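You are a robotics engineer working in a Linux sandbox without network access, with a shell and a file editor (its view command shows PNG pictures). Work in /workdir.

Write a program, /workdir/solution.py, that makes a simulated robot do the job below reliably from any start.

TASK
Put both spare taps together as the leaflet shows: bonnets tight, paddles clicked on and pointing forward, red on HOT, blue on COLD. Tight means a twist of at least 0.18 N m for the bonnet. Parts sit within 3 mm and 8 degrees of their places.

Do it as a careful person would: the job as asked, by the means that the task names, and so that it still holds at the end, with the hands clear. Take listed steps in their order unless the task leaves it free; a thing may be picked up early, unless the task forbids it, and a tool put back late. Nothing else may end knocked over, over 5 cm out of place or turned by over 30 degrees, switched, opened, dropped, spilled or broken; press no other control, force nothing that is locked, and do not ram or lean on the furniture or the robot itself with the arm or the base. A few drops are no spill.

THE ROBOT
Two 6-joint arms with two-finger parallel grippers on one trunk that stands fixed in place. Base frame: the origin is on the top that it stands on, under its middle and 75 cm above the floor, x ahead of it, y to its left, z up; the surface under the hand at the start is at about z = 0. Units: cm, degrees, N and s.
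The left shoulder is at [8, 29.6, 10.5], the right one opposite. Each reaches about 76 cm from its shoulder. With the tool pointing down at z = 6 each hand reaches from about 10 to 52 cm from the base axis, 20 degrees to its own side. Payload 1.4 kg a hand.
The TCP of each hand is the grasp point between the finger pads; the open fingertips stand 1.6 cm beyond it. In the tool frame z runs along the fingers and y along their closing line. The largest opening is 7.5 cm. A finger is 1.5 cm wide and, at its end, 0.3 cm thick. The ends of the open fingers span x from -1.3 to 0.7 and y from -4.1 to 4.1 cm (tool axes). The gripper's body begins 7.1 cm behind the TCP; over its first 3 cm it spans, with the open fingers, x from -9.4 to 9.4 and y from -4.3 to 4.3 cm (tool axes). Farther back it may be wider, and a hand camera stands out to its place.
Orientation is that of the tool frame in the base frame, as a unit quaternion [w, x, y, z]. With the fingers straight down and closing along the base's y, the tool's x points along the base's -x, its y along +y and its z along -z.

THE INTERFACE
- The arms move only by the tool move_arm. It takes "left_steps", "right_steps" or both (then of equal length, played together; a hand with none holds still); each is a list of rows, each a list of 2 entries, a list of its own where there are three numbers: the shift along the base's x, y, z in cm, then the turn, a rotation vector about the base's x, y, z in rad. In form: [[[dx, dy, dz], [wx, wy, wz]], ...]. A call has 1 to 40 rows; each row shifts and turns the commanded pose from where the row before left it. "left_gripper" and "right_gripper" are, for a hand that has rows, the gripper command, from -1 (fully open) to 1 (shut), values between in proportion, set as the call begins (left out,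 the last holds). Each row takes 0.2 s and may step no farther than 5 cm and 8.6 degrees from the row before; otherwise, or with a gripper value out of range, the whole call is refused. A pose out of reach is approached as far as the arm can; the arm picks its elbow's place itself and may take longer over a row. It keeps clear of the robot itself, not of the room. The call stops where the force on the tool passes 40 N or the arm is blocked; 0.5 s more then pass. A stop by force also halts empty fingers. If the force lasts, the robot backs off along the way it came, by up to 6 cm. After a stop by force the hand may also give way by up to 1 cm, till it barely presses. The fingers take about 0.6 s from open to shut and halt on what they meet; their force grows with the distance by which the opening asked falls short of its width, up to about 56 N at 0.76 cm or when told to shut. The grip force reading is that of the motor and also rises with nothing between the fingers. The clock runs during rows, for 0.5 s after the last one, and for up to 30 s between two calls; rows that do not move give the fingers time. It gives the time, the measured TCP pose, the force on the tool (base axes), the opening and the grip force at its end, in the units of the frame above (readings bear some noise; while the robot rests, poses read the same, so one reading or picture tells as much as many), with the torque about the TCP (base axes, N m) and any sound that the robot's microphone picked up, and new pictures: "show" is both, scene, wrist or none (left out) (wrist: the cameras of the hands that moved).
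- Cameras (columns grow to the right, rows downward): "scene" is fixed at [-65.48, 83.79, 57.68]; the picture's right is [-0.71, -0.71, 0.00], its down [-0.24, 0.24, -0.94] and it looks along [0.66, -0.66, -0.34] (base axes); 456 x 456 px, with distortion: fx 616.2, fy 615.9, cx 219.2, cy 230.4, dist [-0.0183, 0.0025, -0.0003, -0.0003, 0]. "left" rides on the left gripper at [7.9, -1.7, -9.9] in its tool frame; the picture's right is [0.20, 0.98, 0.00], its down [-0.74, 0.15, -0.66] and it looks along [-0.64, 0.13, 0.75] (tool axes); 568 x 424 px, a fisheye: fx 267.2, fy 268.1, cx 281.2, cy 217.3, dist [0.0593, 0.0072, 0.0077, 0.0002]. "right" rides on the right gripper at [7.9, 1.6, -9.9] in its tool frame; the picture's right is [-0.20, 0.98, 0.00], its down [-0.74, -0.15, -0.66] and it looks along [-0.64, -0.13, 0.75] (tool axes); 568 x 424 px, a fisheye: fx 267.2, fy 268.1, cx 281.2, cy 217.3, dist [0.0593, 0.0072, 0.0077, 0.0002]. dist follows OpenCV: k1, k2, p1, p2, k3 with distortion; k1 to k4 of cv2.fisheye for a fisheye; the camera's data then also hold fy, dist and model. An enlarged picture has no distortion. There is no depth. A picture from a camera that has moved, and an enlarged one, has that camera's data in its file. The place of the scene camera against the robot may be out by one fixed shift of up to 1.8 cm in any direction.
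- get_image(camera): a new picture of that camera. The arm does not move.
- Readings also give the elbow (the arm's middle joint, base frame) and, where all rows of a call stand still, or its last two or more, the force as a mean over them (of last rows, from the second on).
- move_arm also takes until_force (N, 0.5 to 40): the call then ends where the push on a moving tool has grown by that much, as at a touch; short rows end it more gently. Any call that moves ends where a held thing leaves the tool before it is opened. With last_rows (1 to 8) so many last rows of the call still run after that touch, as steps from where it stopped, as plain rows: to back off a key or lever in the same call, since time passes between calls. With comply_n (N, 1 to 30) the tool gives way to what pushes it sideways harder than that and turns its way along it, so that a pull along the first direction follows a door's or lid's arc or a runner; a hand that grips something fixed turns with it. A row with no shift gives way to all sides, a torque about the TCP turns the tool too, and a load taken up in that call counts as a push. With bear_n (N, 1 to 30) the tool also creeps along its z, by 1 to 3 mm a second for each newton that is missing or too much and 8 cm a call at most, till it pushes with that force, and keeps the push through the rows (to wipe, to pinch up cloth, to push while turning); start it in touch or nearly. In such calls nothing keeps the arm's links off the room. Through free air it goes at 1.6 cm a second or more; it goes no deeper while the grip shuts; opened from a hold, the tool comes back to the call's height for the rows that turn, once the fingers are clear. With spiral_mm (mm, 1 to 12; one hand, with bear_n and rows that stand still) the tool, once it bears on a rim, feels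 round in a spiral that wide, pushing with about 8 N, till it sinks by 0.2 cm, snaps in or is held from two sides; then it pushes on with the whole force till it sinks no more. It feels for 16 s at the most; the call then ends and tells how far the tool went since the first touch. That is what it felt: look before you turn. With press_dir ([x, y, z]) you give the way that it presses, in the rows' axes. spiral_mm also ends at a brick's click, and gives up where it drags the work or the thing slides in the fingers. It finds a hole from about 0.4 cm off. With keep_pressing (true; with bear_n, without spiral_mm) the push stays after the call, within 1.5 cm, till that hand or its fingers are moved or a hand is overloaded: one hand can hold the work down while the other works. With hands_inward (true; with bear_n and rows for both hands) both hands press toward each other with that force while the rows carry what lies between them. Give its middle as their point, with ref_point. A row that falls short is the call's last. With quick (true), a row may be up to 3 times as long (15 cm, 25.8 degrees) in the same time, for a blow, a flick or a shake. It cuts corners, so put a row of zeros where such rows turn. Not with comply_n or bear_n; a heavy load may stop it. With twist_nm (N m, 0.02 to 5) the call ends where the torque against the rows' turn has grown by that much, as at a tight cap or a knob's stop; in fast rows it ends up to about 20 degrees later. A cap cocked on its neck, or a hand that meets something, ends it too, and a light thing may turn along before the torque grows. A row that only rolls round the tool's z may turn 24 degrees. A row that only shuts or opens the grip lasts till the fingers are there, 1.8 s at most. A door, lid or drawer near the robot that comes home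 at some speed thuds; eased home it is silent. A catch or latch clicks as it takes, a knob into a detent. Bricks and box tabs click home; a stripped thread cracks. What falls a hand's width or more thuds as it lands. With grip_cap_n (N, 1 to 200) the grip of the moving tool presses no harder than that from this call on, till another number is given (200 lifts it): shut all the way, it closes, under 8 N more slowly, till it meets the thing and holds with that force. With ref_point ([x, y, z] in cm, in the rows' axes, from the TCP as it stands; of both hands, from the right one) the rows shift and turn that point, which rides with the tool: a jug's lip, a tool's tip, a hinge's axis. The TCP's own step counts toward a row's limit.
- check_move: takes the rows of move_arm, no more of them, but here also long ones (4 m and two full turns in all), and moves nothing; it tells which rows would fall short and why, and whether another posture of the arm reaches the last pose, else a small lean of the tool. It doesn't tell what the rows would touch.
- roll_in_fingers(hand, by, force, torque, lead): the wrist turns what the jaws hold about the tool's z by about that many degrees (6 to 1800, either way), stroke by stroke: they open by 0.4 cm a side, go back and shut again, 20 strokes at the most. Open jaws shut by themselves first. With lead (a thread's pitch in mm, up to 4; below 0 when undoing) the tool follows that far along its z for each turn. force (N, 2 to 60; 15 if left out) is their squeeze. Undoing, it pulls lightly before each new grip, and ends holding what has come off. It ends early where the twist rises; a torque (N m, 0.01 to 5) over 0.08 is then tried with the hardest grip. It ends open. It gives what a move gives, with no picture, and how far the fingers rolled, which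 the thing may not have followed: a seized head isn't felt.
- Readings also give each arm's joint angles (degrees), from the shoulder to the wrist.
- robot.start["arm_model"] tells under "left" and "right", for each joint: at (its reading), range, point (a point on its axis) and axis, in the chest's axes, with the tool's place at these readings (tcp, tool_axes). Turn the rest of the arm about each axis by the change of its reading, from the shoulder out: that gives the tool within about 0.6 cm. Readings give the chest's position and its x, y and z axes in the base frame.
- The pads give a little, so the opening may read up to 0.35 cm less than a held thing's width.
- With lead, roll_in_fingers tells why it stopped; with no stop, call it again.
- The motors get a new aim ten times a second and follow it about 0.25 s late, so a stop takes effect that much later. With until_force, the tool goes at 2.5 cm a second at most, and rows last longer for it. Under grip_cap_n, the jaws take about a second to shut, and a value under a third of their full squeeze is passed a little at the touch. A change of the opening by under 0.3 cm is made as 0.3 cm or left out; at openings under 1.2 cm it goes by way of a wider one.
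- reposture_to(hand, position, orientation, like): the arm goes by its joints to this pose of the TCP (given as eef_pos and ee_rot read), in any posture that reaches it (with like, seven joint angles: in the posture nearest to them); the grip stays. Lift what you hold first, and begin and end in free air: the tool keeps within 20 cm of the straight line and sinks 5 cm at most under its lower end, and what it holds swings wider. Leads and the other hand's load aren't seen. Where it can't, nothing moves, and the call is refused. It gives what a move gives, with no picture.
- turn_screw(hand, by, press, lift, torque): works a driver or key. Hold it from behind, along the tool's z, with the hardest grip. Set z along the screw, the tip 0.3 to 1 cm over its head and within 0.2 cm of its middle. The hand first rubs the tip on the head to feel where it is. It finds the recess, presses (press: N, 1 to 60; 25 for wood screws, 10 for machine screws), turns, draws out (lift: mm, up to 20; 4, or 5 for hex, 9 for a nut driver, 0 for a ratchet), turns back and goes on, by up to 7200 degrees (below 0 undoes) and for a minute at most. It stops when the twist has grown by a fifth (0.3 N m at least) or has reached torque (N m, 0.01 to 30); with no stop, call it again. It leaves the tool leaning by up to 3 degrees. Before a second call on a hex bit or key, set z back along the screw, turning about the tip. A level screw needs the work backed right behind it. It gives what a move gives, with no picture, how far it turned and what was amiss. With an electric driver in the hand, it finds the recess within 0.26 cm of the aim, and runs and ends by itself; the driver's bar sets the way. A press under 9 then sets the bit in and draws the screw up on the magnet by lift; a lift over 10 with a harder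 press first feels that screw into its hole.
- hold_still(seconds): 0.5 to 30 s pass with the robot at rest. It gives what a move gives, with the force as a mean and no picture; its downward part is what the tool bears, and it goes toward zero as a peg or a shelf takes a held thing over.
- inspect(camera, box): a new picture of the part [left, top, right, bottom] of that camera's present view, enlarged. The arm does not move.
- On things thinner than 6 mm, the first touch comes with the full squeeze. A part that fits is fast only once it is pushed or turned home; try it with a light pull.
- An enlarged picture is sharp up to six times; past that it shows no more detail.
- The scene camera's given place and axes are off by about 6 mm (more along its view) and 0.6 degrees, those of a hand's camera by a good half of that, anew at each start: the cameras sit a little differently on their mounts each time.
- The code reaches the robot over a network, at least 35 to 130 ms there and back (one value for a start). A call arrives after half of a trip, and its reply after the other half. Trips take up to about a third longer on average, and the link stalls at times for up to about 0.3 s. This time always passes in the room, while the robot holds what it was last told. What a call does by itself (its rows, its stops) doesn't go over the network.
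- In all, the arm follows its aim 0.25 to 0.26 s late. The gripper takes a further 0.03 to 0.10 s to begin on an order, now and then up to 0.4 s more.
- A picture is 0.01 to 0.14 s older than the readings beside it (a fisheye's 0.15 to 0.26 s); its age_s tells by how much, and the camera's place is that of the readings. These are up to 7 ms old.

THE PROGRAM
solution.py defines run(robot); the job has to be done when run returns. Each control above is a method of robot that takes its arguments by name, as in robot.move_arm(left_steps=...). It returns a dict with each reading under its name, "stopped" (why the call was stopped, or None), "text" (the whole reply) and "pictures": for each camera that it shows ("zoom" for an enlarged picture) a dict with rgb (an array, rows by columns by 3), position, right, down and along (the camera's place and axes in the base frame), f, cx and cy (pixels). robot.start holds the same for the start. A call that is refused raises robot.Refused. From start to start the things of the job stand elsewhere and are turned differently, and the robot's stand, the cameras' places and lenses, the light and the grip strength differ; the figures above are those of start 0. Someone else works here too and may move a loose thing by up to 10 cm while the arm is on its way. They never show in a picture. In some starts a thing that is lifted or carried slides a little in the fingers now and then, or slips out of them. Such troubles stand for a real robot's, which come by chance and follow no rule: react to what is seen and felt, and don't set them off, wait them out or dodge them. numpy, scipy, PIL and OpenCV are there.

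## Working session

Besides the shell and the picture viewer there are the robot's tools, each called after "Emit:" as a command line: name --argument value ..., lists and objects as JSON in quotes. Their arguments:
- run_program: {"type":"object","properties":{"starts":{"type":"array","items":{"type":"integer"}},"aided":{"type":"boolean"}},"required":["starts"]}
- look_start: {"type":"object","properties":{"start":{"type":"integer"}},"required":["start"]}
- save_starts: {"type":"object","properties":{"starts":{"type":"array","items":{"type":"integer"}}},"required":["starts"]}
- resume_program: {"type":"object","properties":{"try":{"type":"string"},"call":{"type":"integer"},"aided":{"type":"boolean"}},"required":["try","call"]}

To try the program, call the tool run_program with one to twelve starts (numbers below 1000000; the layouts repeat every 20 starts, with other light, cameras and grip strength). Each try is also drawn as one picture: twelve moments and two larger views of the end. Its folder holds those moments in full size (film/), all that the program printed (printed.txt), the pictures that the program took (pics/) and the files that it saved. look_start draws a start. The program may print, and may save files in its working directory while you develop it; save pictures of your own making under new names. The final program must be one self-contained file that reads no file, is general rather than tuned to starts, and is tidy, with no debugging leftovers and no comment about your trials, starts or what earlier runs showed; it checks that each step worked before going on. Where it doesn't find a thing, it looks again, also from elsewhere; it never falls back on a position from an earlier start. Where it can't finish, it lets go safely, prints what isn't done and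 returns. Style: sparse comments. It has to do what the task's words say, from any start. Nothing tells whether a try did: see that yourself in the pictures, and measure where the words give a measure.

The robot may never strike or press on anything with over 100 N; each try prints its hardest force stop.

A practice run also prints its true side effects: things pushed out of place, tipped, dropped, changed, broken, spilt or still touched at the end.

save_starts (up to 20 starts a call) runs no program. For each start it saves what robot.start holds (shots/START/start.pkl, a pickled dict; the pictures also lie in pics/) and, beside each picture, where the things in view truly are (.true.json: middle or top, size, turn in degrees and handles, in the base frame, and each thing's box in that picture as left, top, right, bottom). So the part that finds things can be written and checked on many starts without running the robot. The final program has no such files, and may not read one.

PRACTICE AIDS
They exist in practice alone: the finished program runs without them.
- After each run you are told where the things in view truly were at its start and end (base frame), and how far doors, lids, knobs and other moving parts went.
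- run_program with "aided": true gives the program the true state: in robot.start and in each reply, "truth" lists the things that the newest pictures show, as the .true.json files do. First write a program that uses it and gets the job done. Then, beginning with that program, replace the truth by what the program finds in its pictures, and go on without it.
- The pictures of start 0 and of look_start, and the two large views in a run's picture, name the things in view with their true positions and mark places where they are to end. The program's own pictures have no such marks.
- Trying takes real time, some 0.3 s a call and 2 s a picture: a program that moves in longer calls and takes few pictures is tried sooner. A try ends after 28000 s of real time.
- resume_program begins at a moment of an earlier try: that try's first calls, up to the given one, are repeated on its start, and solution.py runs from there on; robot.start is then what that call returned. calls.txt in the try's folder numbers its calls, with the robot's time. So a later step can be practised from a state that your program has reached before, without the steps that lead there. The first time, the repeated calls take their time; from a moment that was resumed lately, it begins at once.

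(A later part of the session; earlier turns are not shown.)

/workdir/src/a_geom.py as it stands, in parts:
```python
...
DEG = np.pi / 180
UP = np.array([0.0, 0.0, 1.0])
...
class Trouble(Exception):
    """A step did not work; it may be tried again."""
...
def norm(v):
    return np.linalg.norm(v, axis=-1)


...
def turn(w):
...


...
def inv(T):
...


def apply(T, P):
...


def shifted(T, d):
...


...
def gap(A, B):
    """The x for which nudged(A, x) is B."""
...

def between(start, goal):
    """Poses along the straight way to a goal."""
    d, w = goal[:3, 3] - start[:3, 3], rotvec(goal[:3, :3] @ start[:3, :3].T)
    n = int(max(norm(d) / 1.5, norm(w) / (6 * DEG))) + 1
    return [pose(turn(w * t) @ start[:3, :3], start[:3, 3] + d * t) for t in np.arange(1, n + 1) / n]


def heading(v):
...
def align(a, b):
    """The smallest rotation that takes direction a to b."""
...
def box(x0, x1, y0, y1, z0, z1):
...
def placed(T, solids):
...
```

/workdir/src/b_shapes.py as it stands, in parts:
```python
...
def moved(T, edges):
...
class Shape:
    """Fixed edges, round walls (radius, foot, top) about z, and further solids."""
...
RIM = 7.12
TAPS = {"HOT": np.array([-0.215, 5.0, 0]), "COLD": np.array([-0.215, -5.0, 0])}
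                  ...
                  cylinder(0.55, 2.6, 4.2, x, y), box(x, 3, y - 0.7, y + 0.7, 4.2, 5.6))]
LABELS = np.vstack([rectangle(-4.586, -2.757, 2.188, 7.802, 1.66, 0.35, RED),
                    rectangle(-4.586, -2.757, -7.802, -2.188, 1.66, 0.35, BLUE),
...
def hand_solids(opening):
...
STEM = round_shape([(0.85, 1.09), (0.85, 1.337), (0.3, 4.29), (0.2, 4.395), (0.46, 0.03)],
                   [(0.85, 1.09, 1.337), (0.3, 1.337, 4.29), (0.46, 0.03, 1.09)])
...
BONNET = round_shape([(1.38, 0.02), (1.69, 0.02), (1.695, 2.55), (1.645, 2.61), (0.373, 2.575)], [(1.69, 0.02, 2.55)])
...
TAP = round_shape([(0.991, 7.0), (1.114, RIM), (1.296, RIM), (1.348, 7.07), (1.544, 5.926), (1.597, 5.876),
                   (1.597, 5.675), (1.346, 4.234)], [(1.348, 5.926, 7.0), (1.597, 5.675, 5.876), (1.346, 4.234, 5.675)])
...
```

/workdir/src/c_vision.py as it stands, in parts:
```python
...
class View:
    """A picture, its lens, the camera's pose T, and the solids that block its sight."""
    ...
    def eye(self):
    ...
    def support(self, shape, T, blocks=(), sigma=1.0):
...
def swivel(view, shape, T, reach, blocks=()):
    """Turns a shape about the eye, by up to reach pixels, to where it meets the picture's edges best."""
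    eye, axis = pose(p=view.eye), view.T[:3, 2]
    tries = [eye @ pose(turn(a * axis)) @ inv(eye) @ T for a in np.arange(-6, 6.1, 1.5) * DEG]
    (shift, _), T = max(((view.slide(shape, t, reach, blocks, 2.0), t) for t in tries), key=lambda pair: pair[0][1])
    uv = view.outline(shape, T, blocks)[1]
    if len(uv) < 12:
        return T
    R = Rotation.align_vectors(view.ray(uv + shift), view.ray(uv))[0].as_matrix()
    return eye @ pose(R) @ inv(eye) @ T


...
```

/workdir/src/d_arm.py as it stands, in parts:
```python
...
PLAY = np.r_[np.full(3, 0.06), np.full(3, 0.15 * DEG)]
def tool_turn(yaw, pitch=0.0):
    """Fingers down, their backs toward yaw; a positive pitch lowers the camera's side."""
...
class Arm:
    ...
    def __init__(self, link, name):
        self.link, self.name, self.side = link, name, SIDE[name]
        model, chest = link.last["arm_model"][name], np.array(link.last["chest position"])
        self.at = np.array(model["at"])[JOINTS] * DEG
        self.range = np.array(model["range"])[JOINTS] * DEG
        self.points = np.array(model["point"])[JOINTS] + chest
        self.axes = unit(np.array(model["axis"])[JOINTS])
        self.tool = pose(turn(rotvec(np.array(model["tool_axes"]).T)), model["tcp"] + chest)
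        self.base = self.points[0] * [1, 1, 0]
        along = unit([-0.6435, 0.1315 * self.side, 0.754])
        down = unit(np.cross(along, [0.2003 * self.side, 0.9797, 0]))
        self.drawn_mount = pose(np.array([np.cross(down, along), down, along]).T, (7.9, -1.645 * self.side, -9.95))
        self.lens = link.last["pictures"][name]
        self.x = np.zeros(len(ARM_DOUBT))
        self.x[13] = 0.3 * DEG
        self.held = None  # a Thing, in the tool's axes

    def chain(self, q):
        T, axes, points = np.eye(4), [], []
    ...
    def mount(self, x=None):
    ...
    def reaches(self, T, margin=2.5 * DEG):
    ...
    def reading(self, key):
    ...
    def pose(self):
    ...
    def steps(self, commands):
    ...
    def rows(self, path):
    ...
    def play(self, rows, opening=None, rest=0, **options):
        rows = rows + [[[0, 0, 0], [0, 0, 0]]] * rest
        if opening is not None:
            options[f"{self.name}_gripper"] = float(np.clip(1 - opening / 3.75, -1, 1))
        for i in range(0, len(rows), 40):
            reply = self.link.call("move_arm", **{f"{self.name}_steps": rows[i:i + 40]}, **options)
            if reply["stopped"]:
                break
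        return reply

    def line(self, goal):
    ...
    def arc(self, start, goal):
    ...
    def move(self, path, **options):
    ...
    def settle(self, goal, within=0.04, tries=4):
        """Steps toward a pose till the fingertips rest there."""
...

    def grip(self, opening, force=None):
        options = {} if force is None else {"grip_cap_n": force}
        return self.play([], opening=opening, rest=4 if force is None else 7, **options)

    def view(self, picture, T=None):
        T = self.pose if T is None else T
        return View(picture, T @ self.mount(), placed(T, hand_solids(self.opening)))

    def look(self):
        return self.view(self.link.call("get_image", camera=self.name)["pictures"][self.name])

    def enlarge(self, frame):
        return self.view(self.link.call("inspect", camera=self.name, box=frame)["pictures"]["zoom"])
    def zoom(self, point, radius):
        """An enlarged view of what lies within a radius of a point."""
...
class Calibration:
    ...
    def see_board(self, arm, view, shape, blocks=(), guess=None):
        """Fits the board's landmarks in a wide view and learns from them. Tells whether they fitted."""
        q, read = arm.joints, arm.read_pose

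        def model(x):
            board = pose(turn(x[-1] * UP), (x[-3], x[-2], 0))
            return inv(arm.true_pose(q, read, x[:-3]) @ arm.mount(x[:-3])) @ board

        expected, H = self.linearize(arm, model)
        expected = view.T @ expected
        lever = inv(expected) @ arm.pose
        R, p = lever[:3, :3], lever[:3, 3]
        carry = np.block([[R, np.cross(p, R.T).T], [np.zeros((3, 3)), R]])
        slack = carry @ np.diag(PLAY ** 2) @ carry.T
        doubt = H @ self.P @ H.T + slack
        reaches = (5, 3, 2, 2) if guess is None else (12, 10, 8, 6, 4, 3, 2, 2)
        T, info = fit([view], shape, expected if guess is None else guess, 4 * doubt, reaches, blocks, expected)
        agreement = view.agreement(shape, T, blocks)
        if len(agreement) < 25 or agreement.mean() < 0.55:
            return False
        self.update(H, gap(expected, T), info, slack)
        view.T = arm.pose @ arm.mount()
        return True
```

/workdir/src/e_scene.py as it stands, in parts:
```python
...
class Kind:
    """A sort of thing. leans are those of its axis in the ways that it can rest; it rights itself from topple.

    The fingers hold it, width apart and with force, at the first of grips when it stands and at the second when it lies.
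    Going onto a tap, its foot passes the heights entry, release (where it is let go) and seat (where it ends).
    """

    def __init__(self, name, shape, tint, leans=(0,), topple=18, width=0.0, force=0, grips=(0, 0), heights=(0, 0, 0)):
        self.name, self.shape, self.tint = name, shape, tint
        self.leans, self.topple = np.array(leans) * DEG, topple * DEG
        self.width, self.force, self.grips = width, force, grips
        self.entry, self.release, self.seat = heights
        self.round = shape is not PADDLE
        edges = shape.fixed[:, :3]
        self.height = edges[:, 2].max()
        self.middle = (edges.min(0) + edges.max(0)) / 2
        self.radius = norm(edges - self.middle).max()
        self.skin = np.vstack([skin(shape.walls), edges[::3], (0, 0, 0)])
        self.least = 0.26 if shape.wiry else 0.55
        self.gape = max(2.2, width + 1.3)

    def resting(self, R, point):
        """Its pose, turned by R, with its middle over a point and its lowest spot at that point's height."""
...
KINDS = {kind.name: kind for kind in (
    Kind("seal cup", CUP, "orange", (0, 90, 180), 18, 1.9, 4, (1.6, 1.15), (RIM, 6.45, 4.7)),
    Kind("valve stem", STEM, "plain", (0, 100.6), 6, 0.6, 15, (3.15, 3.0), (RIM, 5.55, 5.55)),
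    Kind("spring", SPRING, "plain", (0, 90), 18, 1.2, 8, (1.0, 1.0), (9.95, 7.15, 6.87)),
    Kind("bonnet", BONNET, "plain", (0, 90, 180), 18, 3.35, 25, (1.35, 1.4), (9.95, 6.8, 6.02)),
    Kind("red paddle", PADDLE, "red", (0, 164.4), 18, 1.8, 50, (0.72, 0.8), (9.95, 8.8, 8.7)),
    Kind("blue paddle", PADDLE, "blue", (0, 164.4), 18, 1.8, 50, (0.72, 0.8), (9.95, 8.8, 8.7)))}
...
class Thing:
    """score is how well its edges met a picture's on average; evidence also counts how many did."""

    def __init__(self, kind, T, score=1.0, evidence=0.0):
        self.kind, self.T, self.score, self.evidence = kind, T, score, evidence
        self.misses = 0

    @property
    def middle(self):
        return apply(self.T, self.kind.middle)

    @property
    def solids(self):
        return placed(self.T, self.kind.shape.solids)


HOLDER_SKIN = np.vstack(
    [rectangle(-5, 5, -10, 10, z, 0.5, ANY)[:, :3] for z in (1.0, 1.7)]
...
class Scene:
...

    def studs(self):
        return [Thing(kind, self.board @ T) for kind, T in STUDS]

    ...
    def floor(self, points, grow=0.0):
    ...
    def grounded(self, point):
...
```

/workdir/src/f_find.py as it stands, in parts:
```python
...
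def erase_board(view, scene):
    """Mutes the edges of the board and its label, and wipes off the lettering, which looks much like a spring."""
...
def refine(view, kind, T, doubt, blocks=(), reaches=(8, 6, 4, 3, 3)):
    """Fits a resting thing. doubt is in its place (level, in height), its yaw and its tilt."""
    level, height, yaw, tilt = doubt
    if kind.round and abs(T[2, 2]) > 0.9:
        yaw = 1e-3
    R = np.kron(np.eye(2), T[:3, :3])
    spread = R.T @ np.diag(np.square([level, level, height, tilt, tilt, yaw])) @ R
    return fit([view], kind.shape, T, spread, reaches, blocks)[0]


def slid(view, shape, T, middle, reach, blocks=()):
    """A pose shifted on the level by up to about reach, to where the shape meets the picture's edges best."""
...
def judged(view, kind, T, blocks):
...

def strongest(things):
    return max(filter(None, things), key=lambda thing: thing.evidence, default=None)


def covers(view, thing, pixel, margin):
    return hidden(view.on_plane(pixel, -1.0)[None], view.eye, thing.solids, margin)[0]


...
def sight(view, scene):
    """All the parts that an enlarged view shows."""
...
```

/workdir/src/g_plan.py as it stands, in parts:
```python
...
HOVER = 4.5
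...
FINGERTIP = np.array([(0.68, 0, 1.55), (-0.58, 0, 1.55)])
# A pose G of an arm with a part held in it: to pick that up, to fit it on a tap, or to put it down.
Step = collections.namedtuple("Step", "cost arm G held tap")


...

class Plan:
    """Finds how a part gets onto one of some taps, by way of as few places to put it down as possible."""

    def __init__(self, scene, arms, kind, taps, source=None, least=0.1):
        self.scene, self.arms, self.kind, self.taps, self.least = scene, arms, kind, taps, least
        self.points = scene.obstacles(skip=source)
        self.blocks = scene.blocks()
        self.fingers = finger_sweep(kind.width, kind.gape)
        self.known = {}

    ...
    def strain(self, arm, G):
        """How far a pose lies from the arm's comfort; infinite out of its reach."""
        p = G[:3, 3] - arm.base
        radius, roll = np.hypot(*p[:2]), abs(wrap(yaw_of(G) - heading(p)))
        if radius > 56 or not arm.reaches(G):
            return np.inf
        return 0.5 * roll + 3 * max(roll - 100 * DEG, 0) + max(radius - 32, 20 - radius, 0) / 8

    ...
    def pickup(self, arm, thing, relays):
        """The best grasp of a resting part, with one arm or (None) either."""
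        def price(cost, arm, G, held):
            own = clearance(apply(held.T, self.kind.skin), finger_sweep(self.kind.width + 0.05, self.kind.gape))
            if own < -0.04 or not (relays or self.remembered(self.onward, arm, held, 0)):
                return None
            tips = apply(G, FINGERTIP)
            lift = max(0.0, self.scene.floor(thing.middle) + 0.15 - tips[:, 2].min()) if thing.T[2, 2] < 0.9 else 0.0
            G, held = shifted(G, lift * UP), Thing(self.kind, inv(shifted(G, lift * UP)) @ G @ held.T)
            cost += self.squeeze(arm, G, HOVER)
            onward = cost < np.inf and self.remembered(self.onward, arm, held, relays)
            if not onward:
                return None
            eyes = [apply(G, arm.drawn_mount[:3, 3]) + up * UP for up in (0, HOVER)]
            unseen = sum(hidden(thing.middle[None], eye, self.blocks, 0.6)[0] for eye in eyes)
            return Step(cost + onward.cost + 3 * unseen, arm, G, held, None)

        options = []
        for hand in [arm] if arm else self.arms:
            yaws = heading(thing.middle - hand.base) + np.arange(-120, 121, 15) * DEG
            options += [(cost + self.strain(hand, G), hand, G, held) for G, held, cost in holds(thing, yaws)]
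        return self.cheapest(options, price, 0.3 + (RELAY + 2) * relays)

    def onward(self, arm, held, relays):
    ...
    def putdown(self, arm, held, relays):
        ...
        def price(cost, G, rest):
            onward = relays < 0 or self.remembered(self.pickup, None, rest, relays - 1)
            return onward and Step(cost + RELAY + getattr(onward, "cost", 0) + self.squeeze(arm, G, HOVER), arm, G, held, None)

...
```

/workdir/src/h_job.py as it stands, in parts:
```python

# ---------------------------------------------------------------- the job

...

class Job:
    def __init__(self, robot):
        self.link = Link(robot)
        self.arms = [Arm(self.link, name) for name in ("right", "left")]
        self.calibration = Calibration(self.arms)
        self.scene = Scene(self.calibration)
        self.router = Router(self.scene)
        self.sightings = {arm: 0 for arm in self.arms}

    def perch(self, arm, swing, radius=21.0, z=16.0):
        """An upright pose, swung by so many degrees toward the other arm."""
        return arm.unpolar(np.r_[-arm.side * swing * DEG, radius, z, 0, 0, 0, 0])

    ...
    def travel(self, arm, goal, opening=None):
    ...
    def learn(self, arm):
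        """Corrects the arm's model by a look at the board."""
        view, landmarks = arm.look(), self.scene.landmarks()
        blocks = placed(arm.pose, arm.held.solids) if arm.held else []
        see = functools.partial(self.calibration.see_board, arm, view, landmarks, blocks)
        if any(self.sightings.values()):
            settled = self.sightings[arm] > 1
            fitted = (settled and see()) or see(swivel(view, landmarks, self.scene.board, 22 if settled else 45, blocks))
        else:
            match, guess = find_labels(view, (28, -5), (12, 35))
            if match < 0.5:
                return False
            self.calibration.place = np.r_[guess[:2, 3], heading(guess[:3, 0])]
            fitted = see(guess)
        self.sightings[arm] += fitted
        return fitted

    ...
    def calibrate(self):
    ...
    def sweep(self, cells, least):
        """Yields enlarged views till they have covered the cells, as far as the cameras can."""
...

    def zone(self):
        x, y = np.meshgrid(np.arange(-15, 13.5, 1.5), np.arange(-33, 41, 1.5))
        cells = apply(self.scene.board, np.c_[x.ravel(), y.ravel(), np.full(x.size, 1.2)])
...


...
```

```bash
cd /workdir && python3 - <<'E'
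s=open('src/a_geom.py').read()
s=s.replace('''def between(''','''def carried(lever, doubt):
    """The covariance of a nudge to a pose, from the doubt in one to a frame that stands at lever within it."""
    R, p = lever[:3, :3], lever[:3, 3]
    carry = np.block([[R, np.cross(p, R.T).T], [np.zeros((3, 3)), R]])
    return carry @ np.diag(np.square(doubt)) @ carry.T


def about(frame, w):
    """The motion that turns by w in a frame's axes, about its origin."""
    return frame @ pose(turn(w)) @ inv(frame)


def between(''')
open('src/a_geom.py','w').write(s)

s=open('src/b_shapes.py').read()
s=s.replace('''LABELS = ''','''TAP_WALL = [solid for a in np.arange(12) * np.pi / 6 for solid in placed(pose(turn(a * UP)), [box(1.05, 1.3, -0.35, 0.35, 4.2, 7.05)])]
LABELS = ''')
open('src/b_shapes.py','w').write(s)

s=open('src/c_vision.py').read()
s=s.replace("tries = [eye @ pose(turn(a * axis)) @ inv(eye) @ T for","tries = [about(eye, a * axis) @ T for")
open('src/c_vision.py','w').write(s)

s=open('src/d_arm.py').read()
a=s.index("        lever = inv(expected) @ arm.pose"); b=s.index("        doubt = H @ self.P")
s=s[:a]+"        slack = carried(inv(expected) @ arm.pose, PLAY)\n"+s[b:]
s=s.replace('''        self.held = None  # a Thing, in the tool's axes
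''','''        self.held = None  # a Thing, in the tool's axes
        self.shut = False
''')
s=s.replace('''        if opening is not None:
            options[''','''        if opening is not None:
            self.shut = opening == 0
            options[''')
s=s.replace('''        if reply["stopped"]:
            if "asked" not in reply["stopped"]:
                raise Trouble(f"the {self.name} arm was {reply['stopped']}")
''','''        if reply["stopped"]:
            if "asked" not in reply["stopped"]:
                raise Trouble(reply["stopped"].split(";")[0])
''')
s=s.replace('''    def grip(self, opening, force=None):
        options = {} if force is None else {"grip_cap_n": force}
        return self.play([], opening=opening, rest=4 if force is None else 7, **options)
''','''    def headroom(self, T, rise):
        """A pose raised by rise, or as far as the arm reaches."""
        return next((U for U in (shifted(T, d * UP) for d in np.arange(rise, 0, -0.3)) if self.reaches(U, DEG)), T)

    def rise(self, by):
        self.move(self.line(self.headroom(self.pose, by)))

    def lower(self, path, force=4):
        """Follows a path downward till something lastingly resists. Gives the height left to go."""
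        for attempt in range(3):
            z = self.pose[2, 3]
            reply = self.move([T for T in path[:-1] if T[2, 3] < z] + path[-1:], until_force=force)
            left = self.pose[2, 3] - path[-1][2, 3]
            if not reply["stopped"] or left < 0.45 or (attempt and z - self.pose[2, 3] < 0.15):
                break
        return left

    def close(self, force):
        self.play([], opening=0, rest=8, grip_cap_n=force)

    def open(self, opening):
        self.play([], opening=opening, rest=4)
        self.held = None

    def grips(self, kind):
        return 0.62 * kind.width - 0.1 < self.opening < kind.width + 0.3
''')
s=s.replace('''        return View(picture, T @ self.mount(), placed(T, hand_solids(self.opening)))
''','''        return View(picture, T @ self.mount(), placed(T, hand_solids(self.opening)))

    @property
    def load(self):
        return placed(self.pose, self.held.solids) if self.held else []
''')
open('src/d_arm.py','w').write(s)

s=open('src/e_scene.py').read()
s=s.replace("Going onto a tap, its foot passes the heights entry, release (where it is let go) and seat (where it ends).","Going onto a tap, its foot passes the heights entry, aim (for the last look), release, and seat (where it ends).")
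s=s.replace("heights=(0, 0, 0)","heights=(0,) * 4").replace("self.entry, self.release, self.seat = heights","self.entry, self.aim, self.release, self.seat = heights")
s=s.replace("(RIM, 6.45, 4.7)","(RIM, 7.5, 6.45, 4.7)").replace("(RIM, 5.55, 5.55)","(RIM, 7.4, 5.55, 5.55)").replace("(9.95, 7.15, 6.87)","(9.95, 10.3, 7.15, 6.87)").replace("(9.95, 6.8, 6.02)","(9.95, 8.4, 6.8, 6.02)").replace("(9.95, 8.8, 8.7)","(9.95, 10.3, 8.8, 8.7)")
s=s.replace('''    """score is how well its edges met a picture's on average; evidence also counts how many did."""''','''    """score is how well its edges met a picture's on average; evidence also counts how many did, trust all sightings."""''')
s=s.replace("        self.misses = 0\n","        self.trust, self.misses = evidence, 0\n")
s=s.replace('''    def studs(self):''','''    def enter(self, thing, close):
        """Adds a sighting. It replaces what was thought to be there if it is from close by or clearer."""
        twins = [t for t in self.things if norm(t.middle - thing.middle) < (0.8 + t.kind.radius / 2 if t.kind is thing.kind else 1.0)]
        best = thing if close else strongest([thing, *twins])
        same = [t for t in (thing, *twins) if t.kind is best.kind]
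        best.trust, best.misses = sum(t.trust for t in same), max(t.misses for t in same)
        self.things = [t for t in self.things if t not in twins] + [best]

    def likeliest(self, kind, count):
        things = [t for t in self.things if t.kind is kind and t.misses < 3]
        return sorted(things, key=lambda t: -t.trust / (1 + t.misses))[:count]

    def studs(self):''')
s=s.replace('''HOLDER_SKIN = ''','''def strongest(things):
    return max(filter(None, things), key=lambda thing: thing.evidence, default=None)


HOLDER_SKIN = ''',1)
open('src/e_scene.py','w').write(s)

s=open('src/f_find.py').read()
a=s.index("def strongest("); b=s.index("def covers(")
s=s[:a]+s[b:]
s=s.replace('''    R = np.kron(np.eye(2), T[:3, :3])
    spread = R.T @ np.diag(np.square([level, level, height, tilt, tilt, yaw])) @ R
''','''    spread = carried(inv(T) @ pose(p=apply(T, kind.middle)), [level, level, height, tilt, tilt, yaw])
''')
s+='''

def relocate(view, scene, thing, reach):
    """A resting thing as a close view shows it near where it was, or None."""
    kind, T = thing.kind, thing.T
    erase_board(view, scene)
    blocks = scene.blocks() + [s for other in scene.things if other is not thing and other.score > 0.6 for s in other.solids]
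    T = slid(view, kind.shape, T, kind.middle, reach, blocks)[0]
    T = refine(view, kind, T, (0.5, 0.05 if kind.shape.wiry else 0.15, 0.15, 0.002 if kind.round else 0.06), blocks)
    seen = judged(view, kind, T, blocks)
    return seen if seen.score > kind.least else None


def find_held(view, arm, lifted):
    """Measures how the part sits in the fingers; once lifted, it may have slid down or swung. Tells if it was seen."""
    tool, kind = arm.pose, arm.held.kind
    pivot, T = shifted(tool, 1.15 * tool[:3, 2]), tool @ arm.held.T
    across = [x * tool[:3, 0] for x in np.arange(-0.45, 0.01 if lifted else 0.46, 0.075)]
    shifts = across + [-d * UP for d in np.arange(0.1, 1.21, 0.1)] * lifted
    swings = np.array([0, 4, -4, 9, -9, 15, -15, 24, -24] if lifted else [0]) * DEG

    def merit(way):
        return judged(view, kind, shifted(about(pivot, [0, way[1], 0]) @ T, way[0]), ()).score - 0.08 * norm(way[0]) - 0.3 * abs(way[1])

    shift, swing = max(itertools.product(shifts, swings), key=merit)
    T = shifted(about(pivot, [0, swing, 0]) @ T, shift)
    doubt = [0.04, 0.02, 0.1] if lifted else [0.15, 0.02, 0.04]
    spread = carried(inv(T) @ pivot, doubt + [0.6 * DEG, 2 * DEG, (1 if kind.round else 5) * DEG])
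    seen = judged(view, kind, fit([view], kind.shape, T, spread, (7, 5, 4, 3))[0], ())
    if seen.score < 0.8 * kind.least:
        return False
    arm.held = Thing(kind, inv(tool) @ seen.T, seen.score)
    return True


def find_tap(view, scene, name, tap, blocks):
    """The pose of a tap's foot, from a close view of its body or, once that is on, of its bonnet."""
    fitted = scene.fitted[name]
    shape, height = (BONNET, KINDS["bonnet"].seat) if KINDS["bonnet"] in fitted else (TAP, 0.0)
    blocks = blocks + [s for kind in fitted if kind.shape is not shape for s in placed(shifted(tap, kind.seat * UP), kind.shape.solids)]
    T = slid(view, shape, shifted(tap, height * UP), (0, 0, 6.5 - height), 0.6, blocks)[0]
    T = fit([view], shape, T, [0.5, 0.5, 0.07, 0.003, 0.003, 0.001], (8, 6, 4, 3, 3), blocks)[0]
    if view.support(shape, T, blocks, 1.5) < 0.45:
        raise Trouble(f"the {name} tap is not where it was")
    return pose(tap[:3, :3], apply(T, (0, 0, 6.5 - height)) - 6.5 * UP)


def find_on_tap(view, scene, kind, name, tap):
    """A part of a kind on a tap's axis, in the tap's axes, or None."""
    inner = [s for other in scene.fitted[name] if other is not kind for s in placed(pose(p=other.seat * UP), other.shape.solids)]
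    blocks = placed(tap, TAP_WALL + inner)
    heights = np.arange(kind.seat - 0.3, kind.entry + 0.1, 0.08)
    best = strongest(judged(view, kind, tap @ pose(turn(np.pi * UP), z * UP), blocks) for z in heights)
    best = judged(view, kind, refine(view, kind, best.T, (0.03, 0.2, 0.1, 0.01), blocks, (6, 4, 3)), blocks)
    return Thing(kind, inv(tap) @ best.T, best.score) if best.score > 0.9 * kind.least else None
'''
open('src/f_find.py','w').write(s)

s=open('src/g_plan.py').read()
s=s.replace('''    def __init__(self, scene, arms, kind, taps, source=None, least=0.1):
        self.scene, self.arms, self.kind, self.taps, self.least = scene, arms, kind, taps, least
''','''    def __init__(self, scene, arms, kind, taps, source=None, setbacks=0):
        self.scene, self.arms, self.kind, self.taps = scene, arms, kind, taps
        self.least = 0.1 if setbacks < 4 else -0.05
        self.whim, self.dice = min(0.6 * setbacks, 2.0), np.random.default_rng(setbacks)
''')
s=s.replace('''        return 0.5 * roll + 3 * max(roll - 100 * DEG, 0) + max(radius - 32, 20 - radius, 0) / 8''','''        stretch = max(radius - 32, 20 - radius, 0) / 8
        return 0.5 * roll + 3 * max(roll - 100 * DEG, 0) + stretch + self.whim * self.dice.random()''')
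s=s.replace('''"""How far a pose lies from the arm's comfort; infinite out of its reach."""''','''"""How far a pose lies from the arm's comfort; infinite out of reach. After setbacks, chance varies the choice."""''')
s=s.replace('''Step = collections.namedtuple("Step", "cost arm G held tap")
''','''Step = collections.namedtuple("Step", "cost arm G held tap source", defaults=(None, None))
''')
s=s.replace("3 * unseen, arm, G, held, None)","3 * unseen, arm, G, held, source=thing)").replace("HOVER), arm, G, held, None)","HOVER), arm, G, held)")
s=s.replace('''class Plan:''','''def simplest(steps):
    """The best of the Steps that steps(relays) gives, with no more relays than it takes to get an easy one."""
    found = []
    for relays in range(4):
        found += filter(None, steps(relays))
        if found and (relays or min(step.cost for step in found) < 5 + 0.0):
            return min(found, key=lambda step: step.cost)
    raise Trouble("no way found to get the part onto a tap")


class Plan:''').replace(" < 5 + 0.0"," < 5")
open('src/g_plan.py','w').write(s)

s=open('src/h_job.py').read()
s=s.replace('''class Job:
''','''class Explorer:
    """Moves the arms about, keeps them calibrated, and finds the parts."""

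''').replace("# ---------------------------------------------------------------- the job","# ---------------------------------------------------------------- looking round")
s=s.replace('''        self.sightings = {arm: 0 for arm in self.arms}
''','''        self.sightings = {arm: 0 for arm in self.arms}
        self.sweeps = 0
''')
s=s.replace('''    def perch(self, arm, swing, radius=21.0, z=16.0):''','''    def perch(self, arm, swing, radius=21.0, z=16.0, roll=0):''').replace("radius, z, 0, 0, 0, 0])","radius, z, roll * DEG, 0, 0, 0])")
s=s.replace('''        blocks = placed(arm.pose, arm.held.solids) if arm.held else []
''','''        blocks = arm.load
''')
s=s.replace('''        options = []
        for arm, swing, radius in itertools.product(self.arms, range(-45, 91, 15), (20.5, 28)):
            T = self.perch(arm, swing, radius, 16 if radius < 25 else 14.5)
''','''        options, roll = [], (0, 30, -30, 55, -55)[self.sweeps % 5]
        self.sweeps += 1
        for arm, swing, radius in itertools.product(self.arms, range(-45, 91, 15), (20.5, 28)):
            T = self.perch(arm, swing, radius, 16 if radius < 25 else 14.5, roll)
''')
a=s.index("    def zone(")
s=s[:a]+'''    def zone(self, beyond=0):
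        """Points over the board and round it."""
        x, y = np.meshgrid(np.arange(-15 - beyond, 13.5, 1.5), np.arange(-33 - beyond, 41 + beyond, 1.5))
        cells = apply(self.scene.board, np.c_[x.ravel(), y.ravel(), np.full(x.size, 1.2)])
        return cells[self.scene.floor(cells, 0.5) < 1]

    def survey(self, cells, least, wanted=None):
        """Maps the parts among the cells, or stops at one of a wanted kind."""
        for view in self.sweep(cells, least):
            for thing in sight(view, self.scene):
                self.scene.enter(thing, close=False)
            if wanted and self.scene.likeliest(wanted, 1):
                return

    def glance(self, arm, point):
        """Brings the map up to date round a point below the hand."""
        view = arm.zoom(point, 5.5)
        view.blocks += arm.load
        for thing in sight(view, self.scene):
            if thing.score > thing.kind.least + 0.05:
                self.scene.enter(thing, close=True)

    def relocate(self, arm, thing, reach):
        """Measures a part below the hand anew. One that has gone is struck off the map."""
        seen = relocate(arm.zoom(thing.middle, thing.kind.radius + reach + 0.6), self.scene, thing, reach)
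        if seen is None:
            self.scene.things.remove(thing)
            self.lost = thing.middle
            raise Trouble(f"the {thing.kind.name} is not where it was")
        thing.T = seen.T


# ---------------------------------------------------------------- the job

class Job(Explorer):
    def __init__(self, robot):
        super().__init__(robot)
        self.tight = set()
        self.lost = None
        self.setbacks = 0

    def plan(self, kind, taps, source=None):
        return Plan(self.scene, self.arms, kind, taps, source, self.setbacks)

    def choose(self, things, taps, arm=None):
        plans = [(self.plan(thing.kind, taps, thing), thing) for thing in things]
        return simplest(lambda relays: [plan.pickup(arm, thing, relays) for plan, thing in plans])

    def take(self, kind, taps):
        """Picks up the part that is easiest to get onto one of the taps. Gives the arm that holds it."""
        _, arm, G, _, _, thing = self.choose(self.scene.likeliest(kind, len(taps)), taps)
        self.travel(arm, shifted(G, HOVER * UP), kind.gape)
        self.learn(arm)
        self.glance(arm, thing.middle)
        near = [t for t in self.scene.things if t.kind is kind and norm(t.middle - thing.middle) < 0.8 + kind.radius / 2]
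        if not near:
            raise Trouble(f"what looked like a {kind.name} is something else")
        thing = near[0]
        self.relocate(arm, thing, 0.5)
        _, _, G, held, _, _ = self.choose([thing], taps, arm)
        if np.abs(gap(arm.pose, shifted(G, HOVER * UP)) * [1, 1, 1, 8, 8, 8]).max() > 1:
            self.travel(arm, shifted(G, HOVER * UP))
        grasp = inv(thing.T) @ G
        thing.misses += 1
        arm.move(between(arm.pose, shifted(G, 3.2 * UP)) + [shifted(G, 2 * UP)])
        self.relocate(arm, thing, 0.4)
        G = thing.T @ grasp
        if arm.lower([shifted(G, 1.3 * UP), G], 5) > 0.45:
            raise Trouble(f"something is in the way of the fingers at the {kind.name}")
        arm.settle(G, 0.12, 2)
        dx, _, dz = gap(arm.pose, G)[:3]
        arm.close(kind.force)
        if not arm.grips(kind):
            raise Trouble(f"the fingers missed the {kind.name}")
        arm.held = Thing(kind, shifted(held.T, (dx, 0, dz)))
        self.scene.things.remove(thing)
        self.check_held(arm, arm.zoom(apply(arm.pose, arm.held.middle), kind.radius + 0.7), lifted=False)
        arm.rise(HOVER)
        return arm

    def check_held(self, arm, view, lifted=True):
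        if not (arm.grips(arm.held.kind) and find_held(view, arm, lifted)):
            arm.held.misses += 1
            raise Trouble(f"the {arm.held.kind.name} does not sit in the fingers as it should")

    def put_down(self, step):
        arm, kind, T = step.arm, step.held.kind, step.G @ step.held.T
        spot = self.scene.grounded(apply(T, kind.middle))
        self.travel(arm, shifted(step.G, HOVER * UP))
        self.learn(arm)
        self.glance(arm, spot)
        if any(norm((t.middle - spot)[:2]) < t.kind.radius / 2 + kind.radius + 0.5 for t in self.scene.things):
            raise Trouble(f"the place for the {kind.name} is taken")
        find_held(arm.zoom(apply(arm.pose, arm.held.middle), kind.radius + 1.0), arm, lifted=True)
        G = T @ inv(arm.held.T)
        if not arm.grips(kind) or arm.lower([shifted(G, 3 * UP), shifted(G, 0.8 * UP), shifted(G, -0.15 * UP)], 3) > 1.5:
            raise Trouble(f"the {kind.name} could not be put down")
        arm.open(kind.gape)
        if abs(T[2, 2]) > 0.9 and kind.round:
            T = kind.resting(align(T[:3, 2], UP * T[2, 2]) @ T[:3, :3], spot)
        self.scene.enter(Thing(kind, T, evidence=200), close=True)
        arm.rise(HOVER)

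    def sight_tap(self, arm, name, tap):
        """Measures the held part and the tap below it in one view. Gives the tap's pose."""
        low, high = apply(tap, 5.8 * UP), apply(arm.pose @ arm.held.T, arm.held.kind.middle * [1, 1, 2])
        view = arm.zoom((low + high) / 2, 0.36 * norm(high - low) + 1.6)
        self.check_held(arm, view)
        return find_tap(view, self.scene, name, tap, arm.load)

    def insert(self, step):
        """Brings the held part over its tap, by sight, and lowers it till it is guided."""
        arm, kind, name = step.arm, step.held.kind, step.tap
        turned = (inv(self.scene.tap(name)) @ step.G @ step.held.T)[:3, :3]

        def over(tap, height):
            return tap @ pose(turned, height * UP) @ inv(arm.held.T)

        tap = self.scene.tap(name)
        start = over(tap, kind.entry + 0.7)
        if not kind.round:
            start = shifted(start, 3.0 * arm.side * start[:3, 1])
        self.travel(arm, arm.headroom(start, 1.2 * kind.round))
        self.learn(arm)
        tap = self.sight_tap(arm, name, self.scene.tap(name))
        arm.move(arm.line(over(tap, kind.entry + 0.45)) + [over(tap, kind.aim)])
        arm.settle(over(tap, kind.aim))
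        for tolerance in (0.05, 0.06, 0.08, 0.11) if kind.round else ():
            tap = self.sight_tap(arm, name, pose(tap[:3, :3], (*tap[:2, 3], 0)))
            miss = gap(tap @ pose(turned, kind.aim * UP), arm.pose @ arm.held.T)
            if norm(miss[:2]) < tolerance and norm(miss[3:5]) < 2 * DEG:
                break
            arm.settle(over(tap, kind.aim))
        goal = over(tap, kind.release - 0.2)
        goal = shifted(goal, max(0, RIM + 0.15 - apply(goal, FINGERTIP)[:, 2].min()) * UP)
        arm.lower([over(tap, kind.aim - 0.25), goal])
        if (inv(tap) @ arm.pose @ arm.held.T)[2, 3] > kind.release + 0.35:
            raise Trouble(f"the {kind.name} did not go onto the {name} tap")
        if not kind.round:
            self.click(arm)
        arm.open(kind.gape)
        self.scene.fitted[name].append(kind)
        arm.rise(max(2.5, kind.entry + 0.7 - kind.release))
        self.check_fitted(arm, kind, name, tap)

    def click(self, arm):
        """Presses a paddle till it snaps on, and tries it with a light pull."""
        def force(rise):
            reply = arm.play([[[0, 0, rise], [0, 0, 0]]], rest=2)
            return arm.reading("contact_force")[2], "snap" in str(reply.get("heard"))

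        for _ in range(8):
            push, snapped = force(-0.25)
            if snapped or push > 30:
                break
        low = arm.pose[2, 3]
        while arm.pose[2, 3] < low + 0.5:
            if force(0.25)[0] < -4:
                force(-0.15)
                return
        raise Trouble("the paddle did not click on")

    def check_fitted(self, arm, kind, name, tap):
        view = arm.zoom(apply(tap, (0, 0, 7.8)) - 1.0 * (not kind.round) * tap[:3, 0], kind.radius + 1.4)
        seen = find_on_tap(view, self.scene, kind, name, tap)
        return seen

    def see_bonnet(self, arm, name, tap):
        """The pose of a tap's foot and the height of its bonnet."""
        view = arm.zoom(apply(tap, 7.4 * UP), 2.9)
        kind = KINDS["bonnet"]
        seen = find_on_tap(view, self.scene, kind, name, tap)
        return tap, seen.T[2, 3]

    def screw(self, name):
        """Turns a bonnet down its thread, stroke by stroke, and tightens it."""
        kind = KINDS["bonnet"]
        arm = min(self.arms, key=lambda arm: norm(self.scene.tap(name)[:3, 3] - arm.base))
        swing = heading(self.scene.tap(name)[:3, 3] - arm.base)

        def grasp(roll):
            return pose(tool_turn(swing + roll * DEG), apply(tap, (height + 2.6) * UP))

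        def stroke(degrees, step, sink=0.0):
            n = int(abs(degrees) / step) + 1
            return [shifted(about(tap, -degrees * t * DEG * UP) @ arm.pose, -sink * t * UP) for t in np.arange(1, n + 1) / n]

        tap, height = self.scene.tap(name), kind.release
        self.travel(arm, arm.headroom(grasp(100), 2.8), kind.gape)
        self.learn(arm)
        tap, height = find_bonnet(arm.zoom(apply(tap, 7.4 * UP), 2.9), self.scene, name, self.scene.tap(name))
        arm.lower([shifted(grasp(100), 1.8 * UP), grasp(100)], 6)
        for _ in range(9):
            arm.settle(grasp(100), 0.06, 2)
            tap, height = find_bonnet(arm.zoom(apply(tap, 7.4 * UP), 2.9), self.scene, name, tap)
            arm.settle(grasp(100), 0.08, 2)
            arm.close(kind.force)
            if not arm.grips(kind):
                raise Trouble(f"the fingers missed the {name} bonnet")
            if height > 6.62:
                stopped = arm.move(stroke(200, 7), bear_n=6, twist_nm=0.25)["stopped"]
            else:
                stopped = arm.move(stroke(200, 7, 0.16), twist_nm=0.15)["stopped"]
            arm.open(kind.gape)
            if stopped:
                break
            arm.move(arm.arc(arm.pose, grasp(100)))
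        arm.move(arm.arc(arm.pose, grasp(40)))
        tap, height = find_bonnet(arm.zoom(apply(tap, 7.4 * UP), 2.9), self.scene, name, tap)
        arm.settle(grasp(40), 0.08, 2)
        arm.close(45)
        if height > kind.seat + 0.2:
            arm.move(stroke(-60, 7))
            raise Trouble(f"the {name} bonnet binds above its seat")
        stops = [bool(arm.move(stroke(45, 2.5), twist_nm=0.45)["stopped"]) for _ in range(2)]
        arm.open(kind.gape)
        arm.rise(3.5)
        if not all(stops):
            raise Trouble(f"the {name} bonnet is not tight yet")
        self.tight.add(name)

    def search(self, kind):
        """Looks for a part round where one was lost, then all over."""
        cells = self.zone(9)
        if self.lost is not None:
            self.survey(cells[norm(cells - self.lost) < 16], 6, kind)
        if not self.scene.likeliest(kind, 1):
            self.survey(cells, 4, kind)
        if not self.scene.likeliest(kind, 1):
            raise Trouble(f"no {kind.name} is to be seen")

    def fit(self, kind, taps):
        """Gets one part of a kind onto one of the taps."""
        for _ in range(5):
            arm = next((arm for arm in self.arms if arm.held), None)
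            if arm is None:
                if not self.scene.likeliest(kind, 1):
                    self.search(kind)
                arm = self.take(kind, taps)
            plan = self.plan(kind, taps)
            step = simplest(lambda relays: [plan.onward(arm, arm.held, -1 if arm.held.misses else relays)])
            if step.tap:
                return self.insert(step)
            self.put_down(step)
        raise Trouble(f"the {kind.name} does not get to a tap")

    def recover(self):
        """Frees the hands after a step went wrong. A part that is still held stays so."""
        for arm in self.arms:
            if arm.held:
                arm.play([], rest=5)
                if not arm.grips(arm.held.kind):
                    self.lost, arm.held = arm.pose[:3, 3] * [1, 1, 0], None
            if arm.shut and not arm.held:
                arm.open(arm.opening + 1.3)
            if arm.pose[2, 3] < 12:
                arm.play(arm.rows(arm.line(arm.headroom(arm.pose, HOVER))))

    def insist(self, action, *arguments):
        for self.setbacks in range(10):
            try:
                return action(*arguments)
            except Trouble as trouble:
                print(f"{trouble}; trying again")
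                self.recover()
        raise Trouble("too many setbacks")

    def lacking(self, kind):
        taps = {"red paddle": ["HOT"], "blue paddle": ["COLD"]}.get(kind.name, TAPS)
        return [name for name in taps if kind not in self.scene.fitted[name]]

    def assemble(self):
        self.calibrate()
        self.insist(self.survey, self.zone(), 8)
        for kind in KINDS.values():
            while self.lacking(kind):
                self.insist(self.fit, kind, self.lacking(kind))
                for name in TAPS:
                    if KINDS["bonnet"] in self.scene.fitted[name] and name not in self.tight:
                        self.insist(self.screw, name)
        for arm in self.arms:
            self.insist(self.park, arm)


def run(robot):
    Job(robot).assemble()
'''
a=s.index("    def see_bonnet("); b=s.index("    def screw(")
s=s[:a]+s[b:]
open('src/h_job.py','w').write(s)

s=open('src/f_find.py').read()
s=s.replace('''def find_on_tap(''','''def find_bonnet(view, scene, name, tap):
    """The pose of a tap's foot and the height of its bonnet, wherever that is on the thread."""
    blocks = placed(shifted(tap, KINDS["valve stem"].seat * UP), STEM.solids)
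    both = [Shape([moved(pose(p=z * UP), BONNET.fixed), TAP.fixed], [(1.69, z, z + 2.55), *TAP.walls]) for z in np.arange(5.9, 7.0, 0.15)]
    (T, _), shape = max(((slid(view, shape, tap, 7 * UP, 0.5, blocks), shape) for shape in both), key=lambda pair: pair[0][1])
    bonnet = shifted(T, shape.walls[0][1] * UP)
    T = fit([view], TAP, T, [0.1, 0.1, 0.05, 0.003, 0.003, 0.001], (6, 4, 3, 3), placed(bonnet, BONNET.solids))[0]
    bonnet[:2, 3] = apply(T, 6.5 * UP)[:2]
    bonnet = fit([view], BONNET, bonnet, [0.03, 0.03, 0.3, 0.01, 0.01, 0.001], (8, 6, 4, 3, 3), blocks)[0]
    if view.support(BONNET, bonnet, blocks, 1.5) < 0.45:
        raise Trouble(f"the {name} bonnet is not to be seen")
    return pose(tap[:3, :3], (*bonnet[:2, 3], T[2, 3])), bonnet[2, 3] - T[2, 3]


def find_on_tap(''')
open('src/f_find.py','w').write(s)
E
grep -n "truth\|def keep" dev.py | head; python3 build.py
```

```text
1829 lines
```

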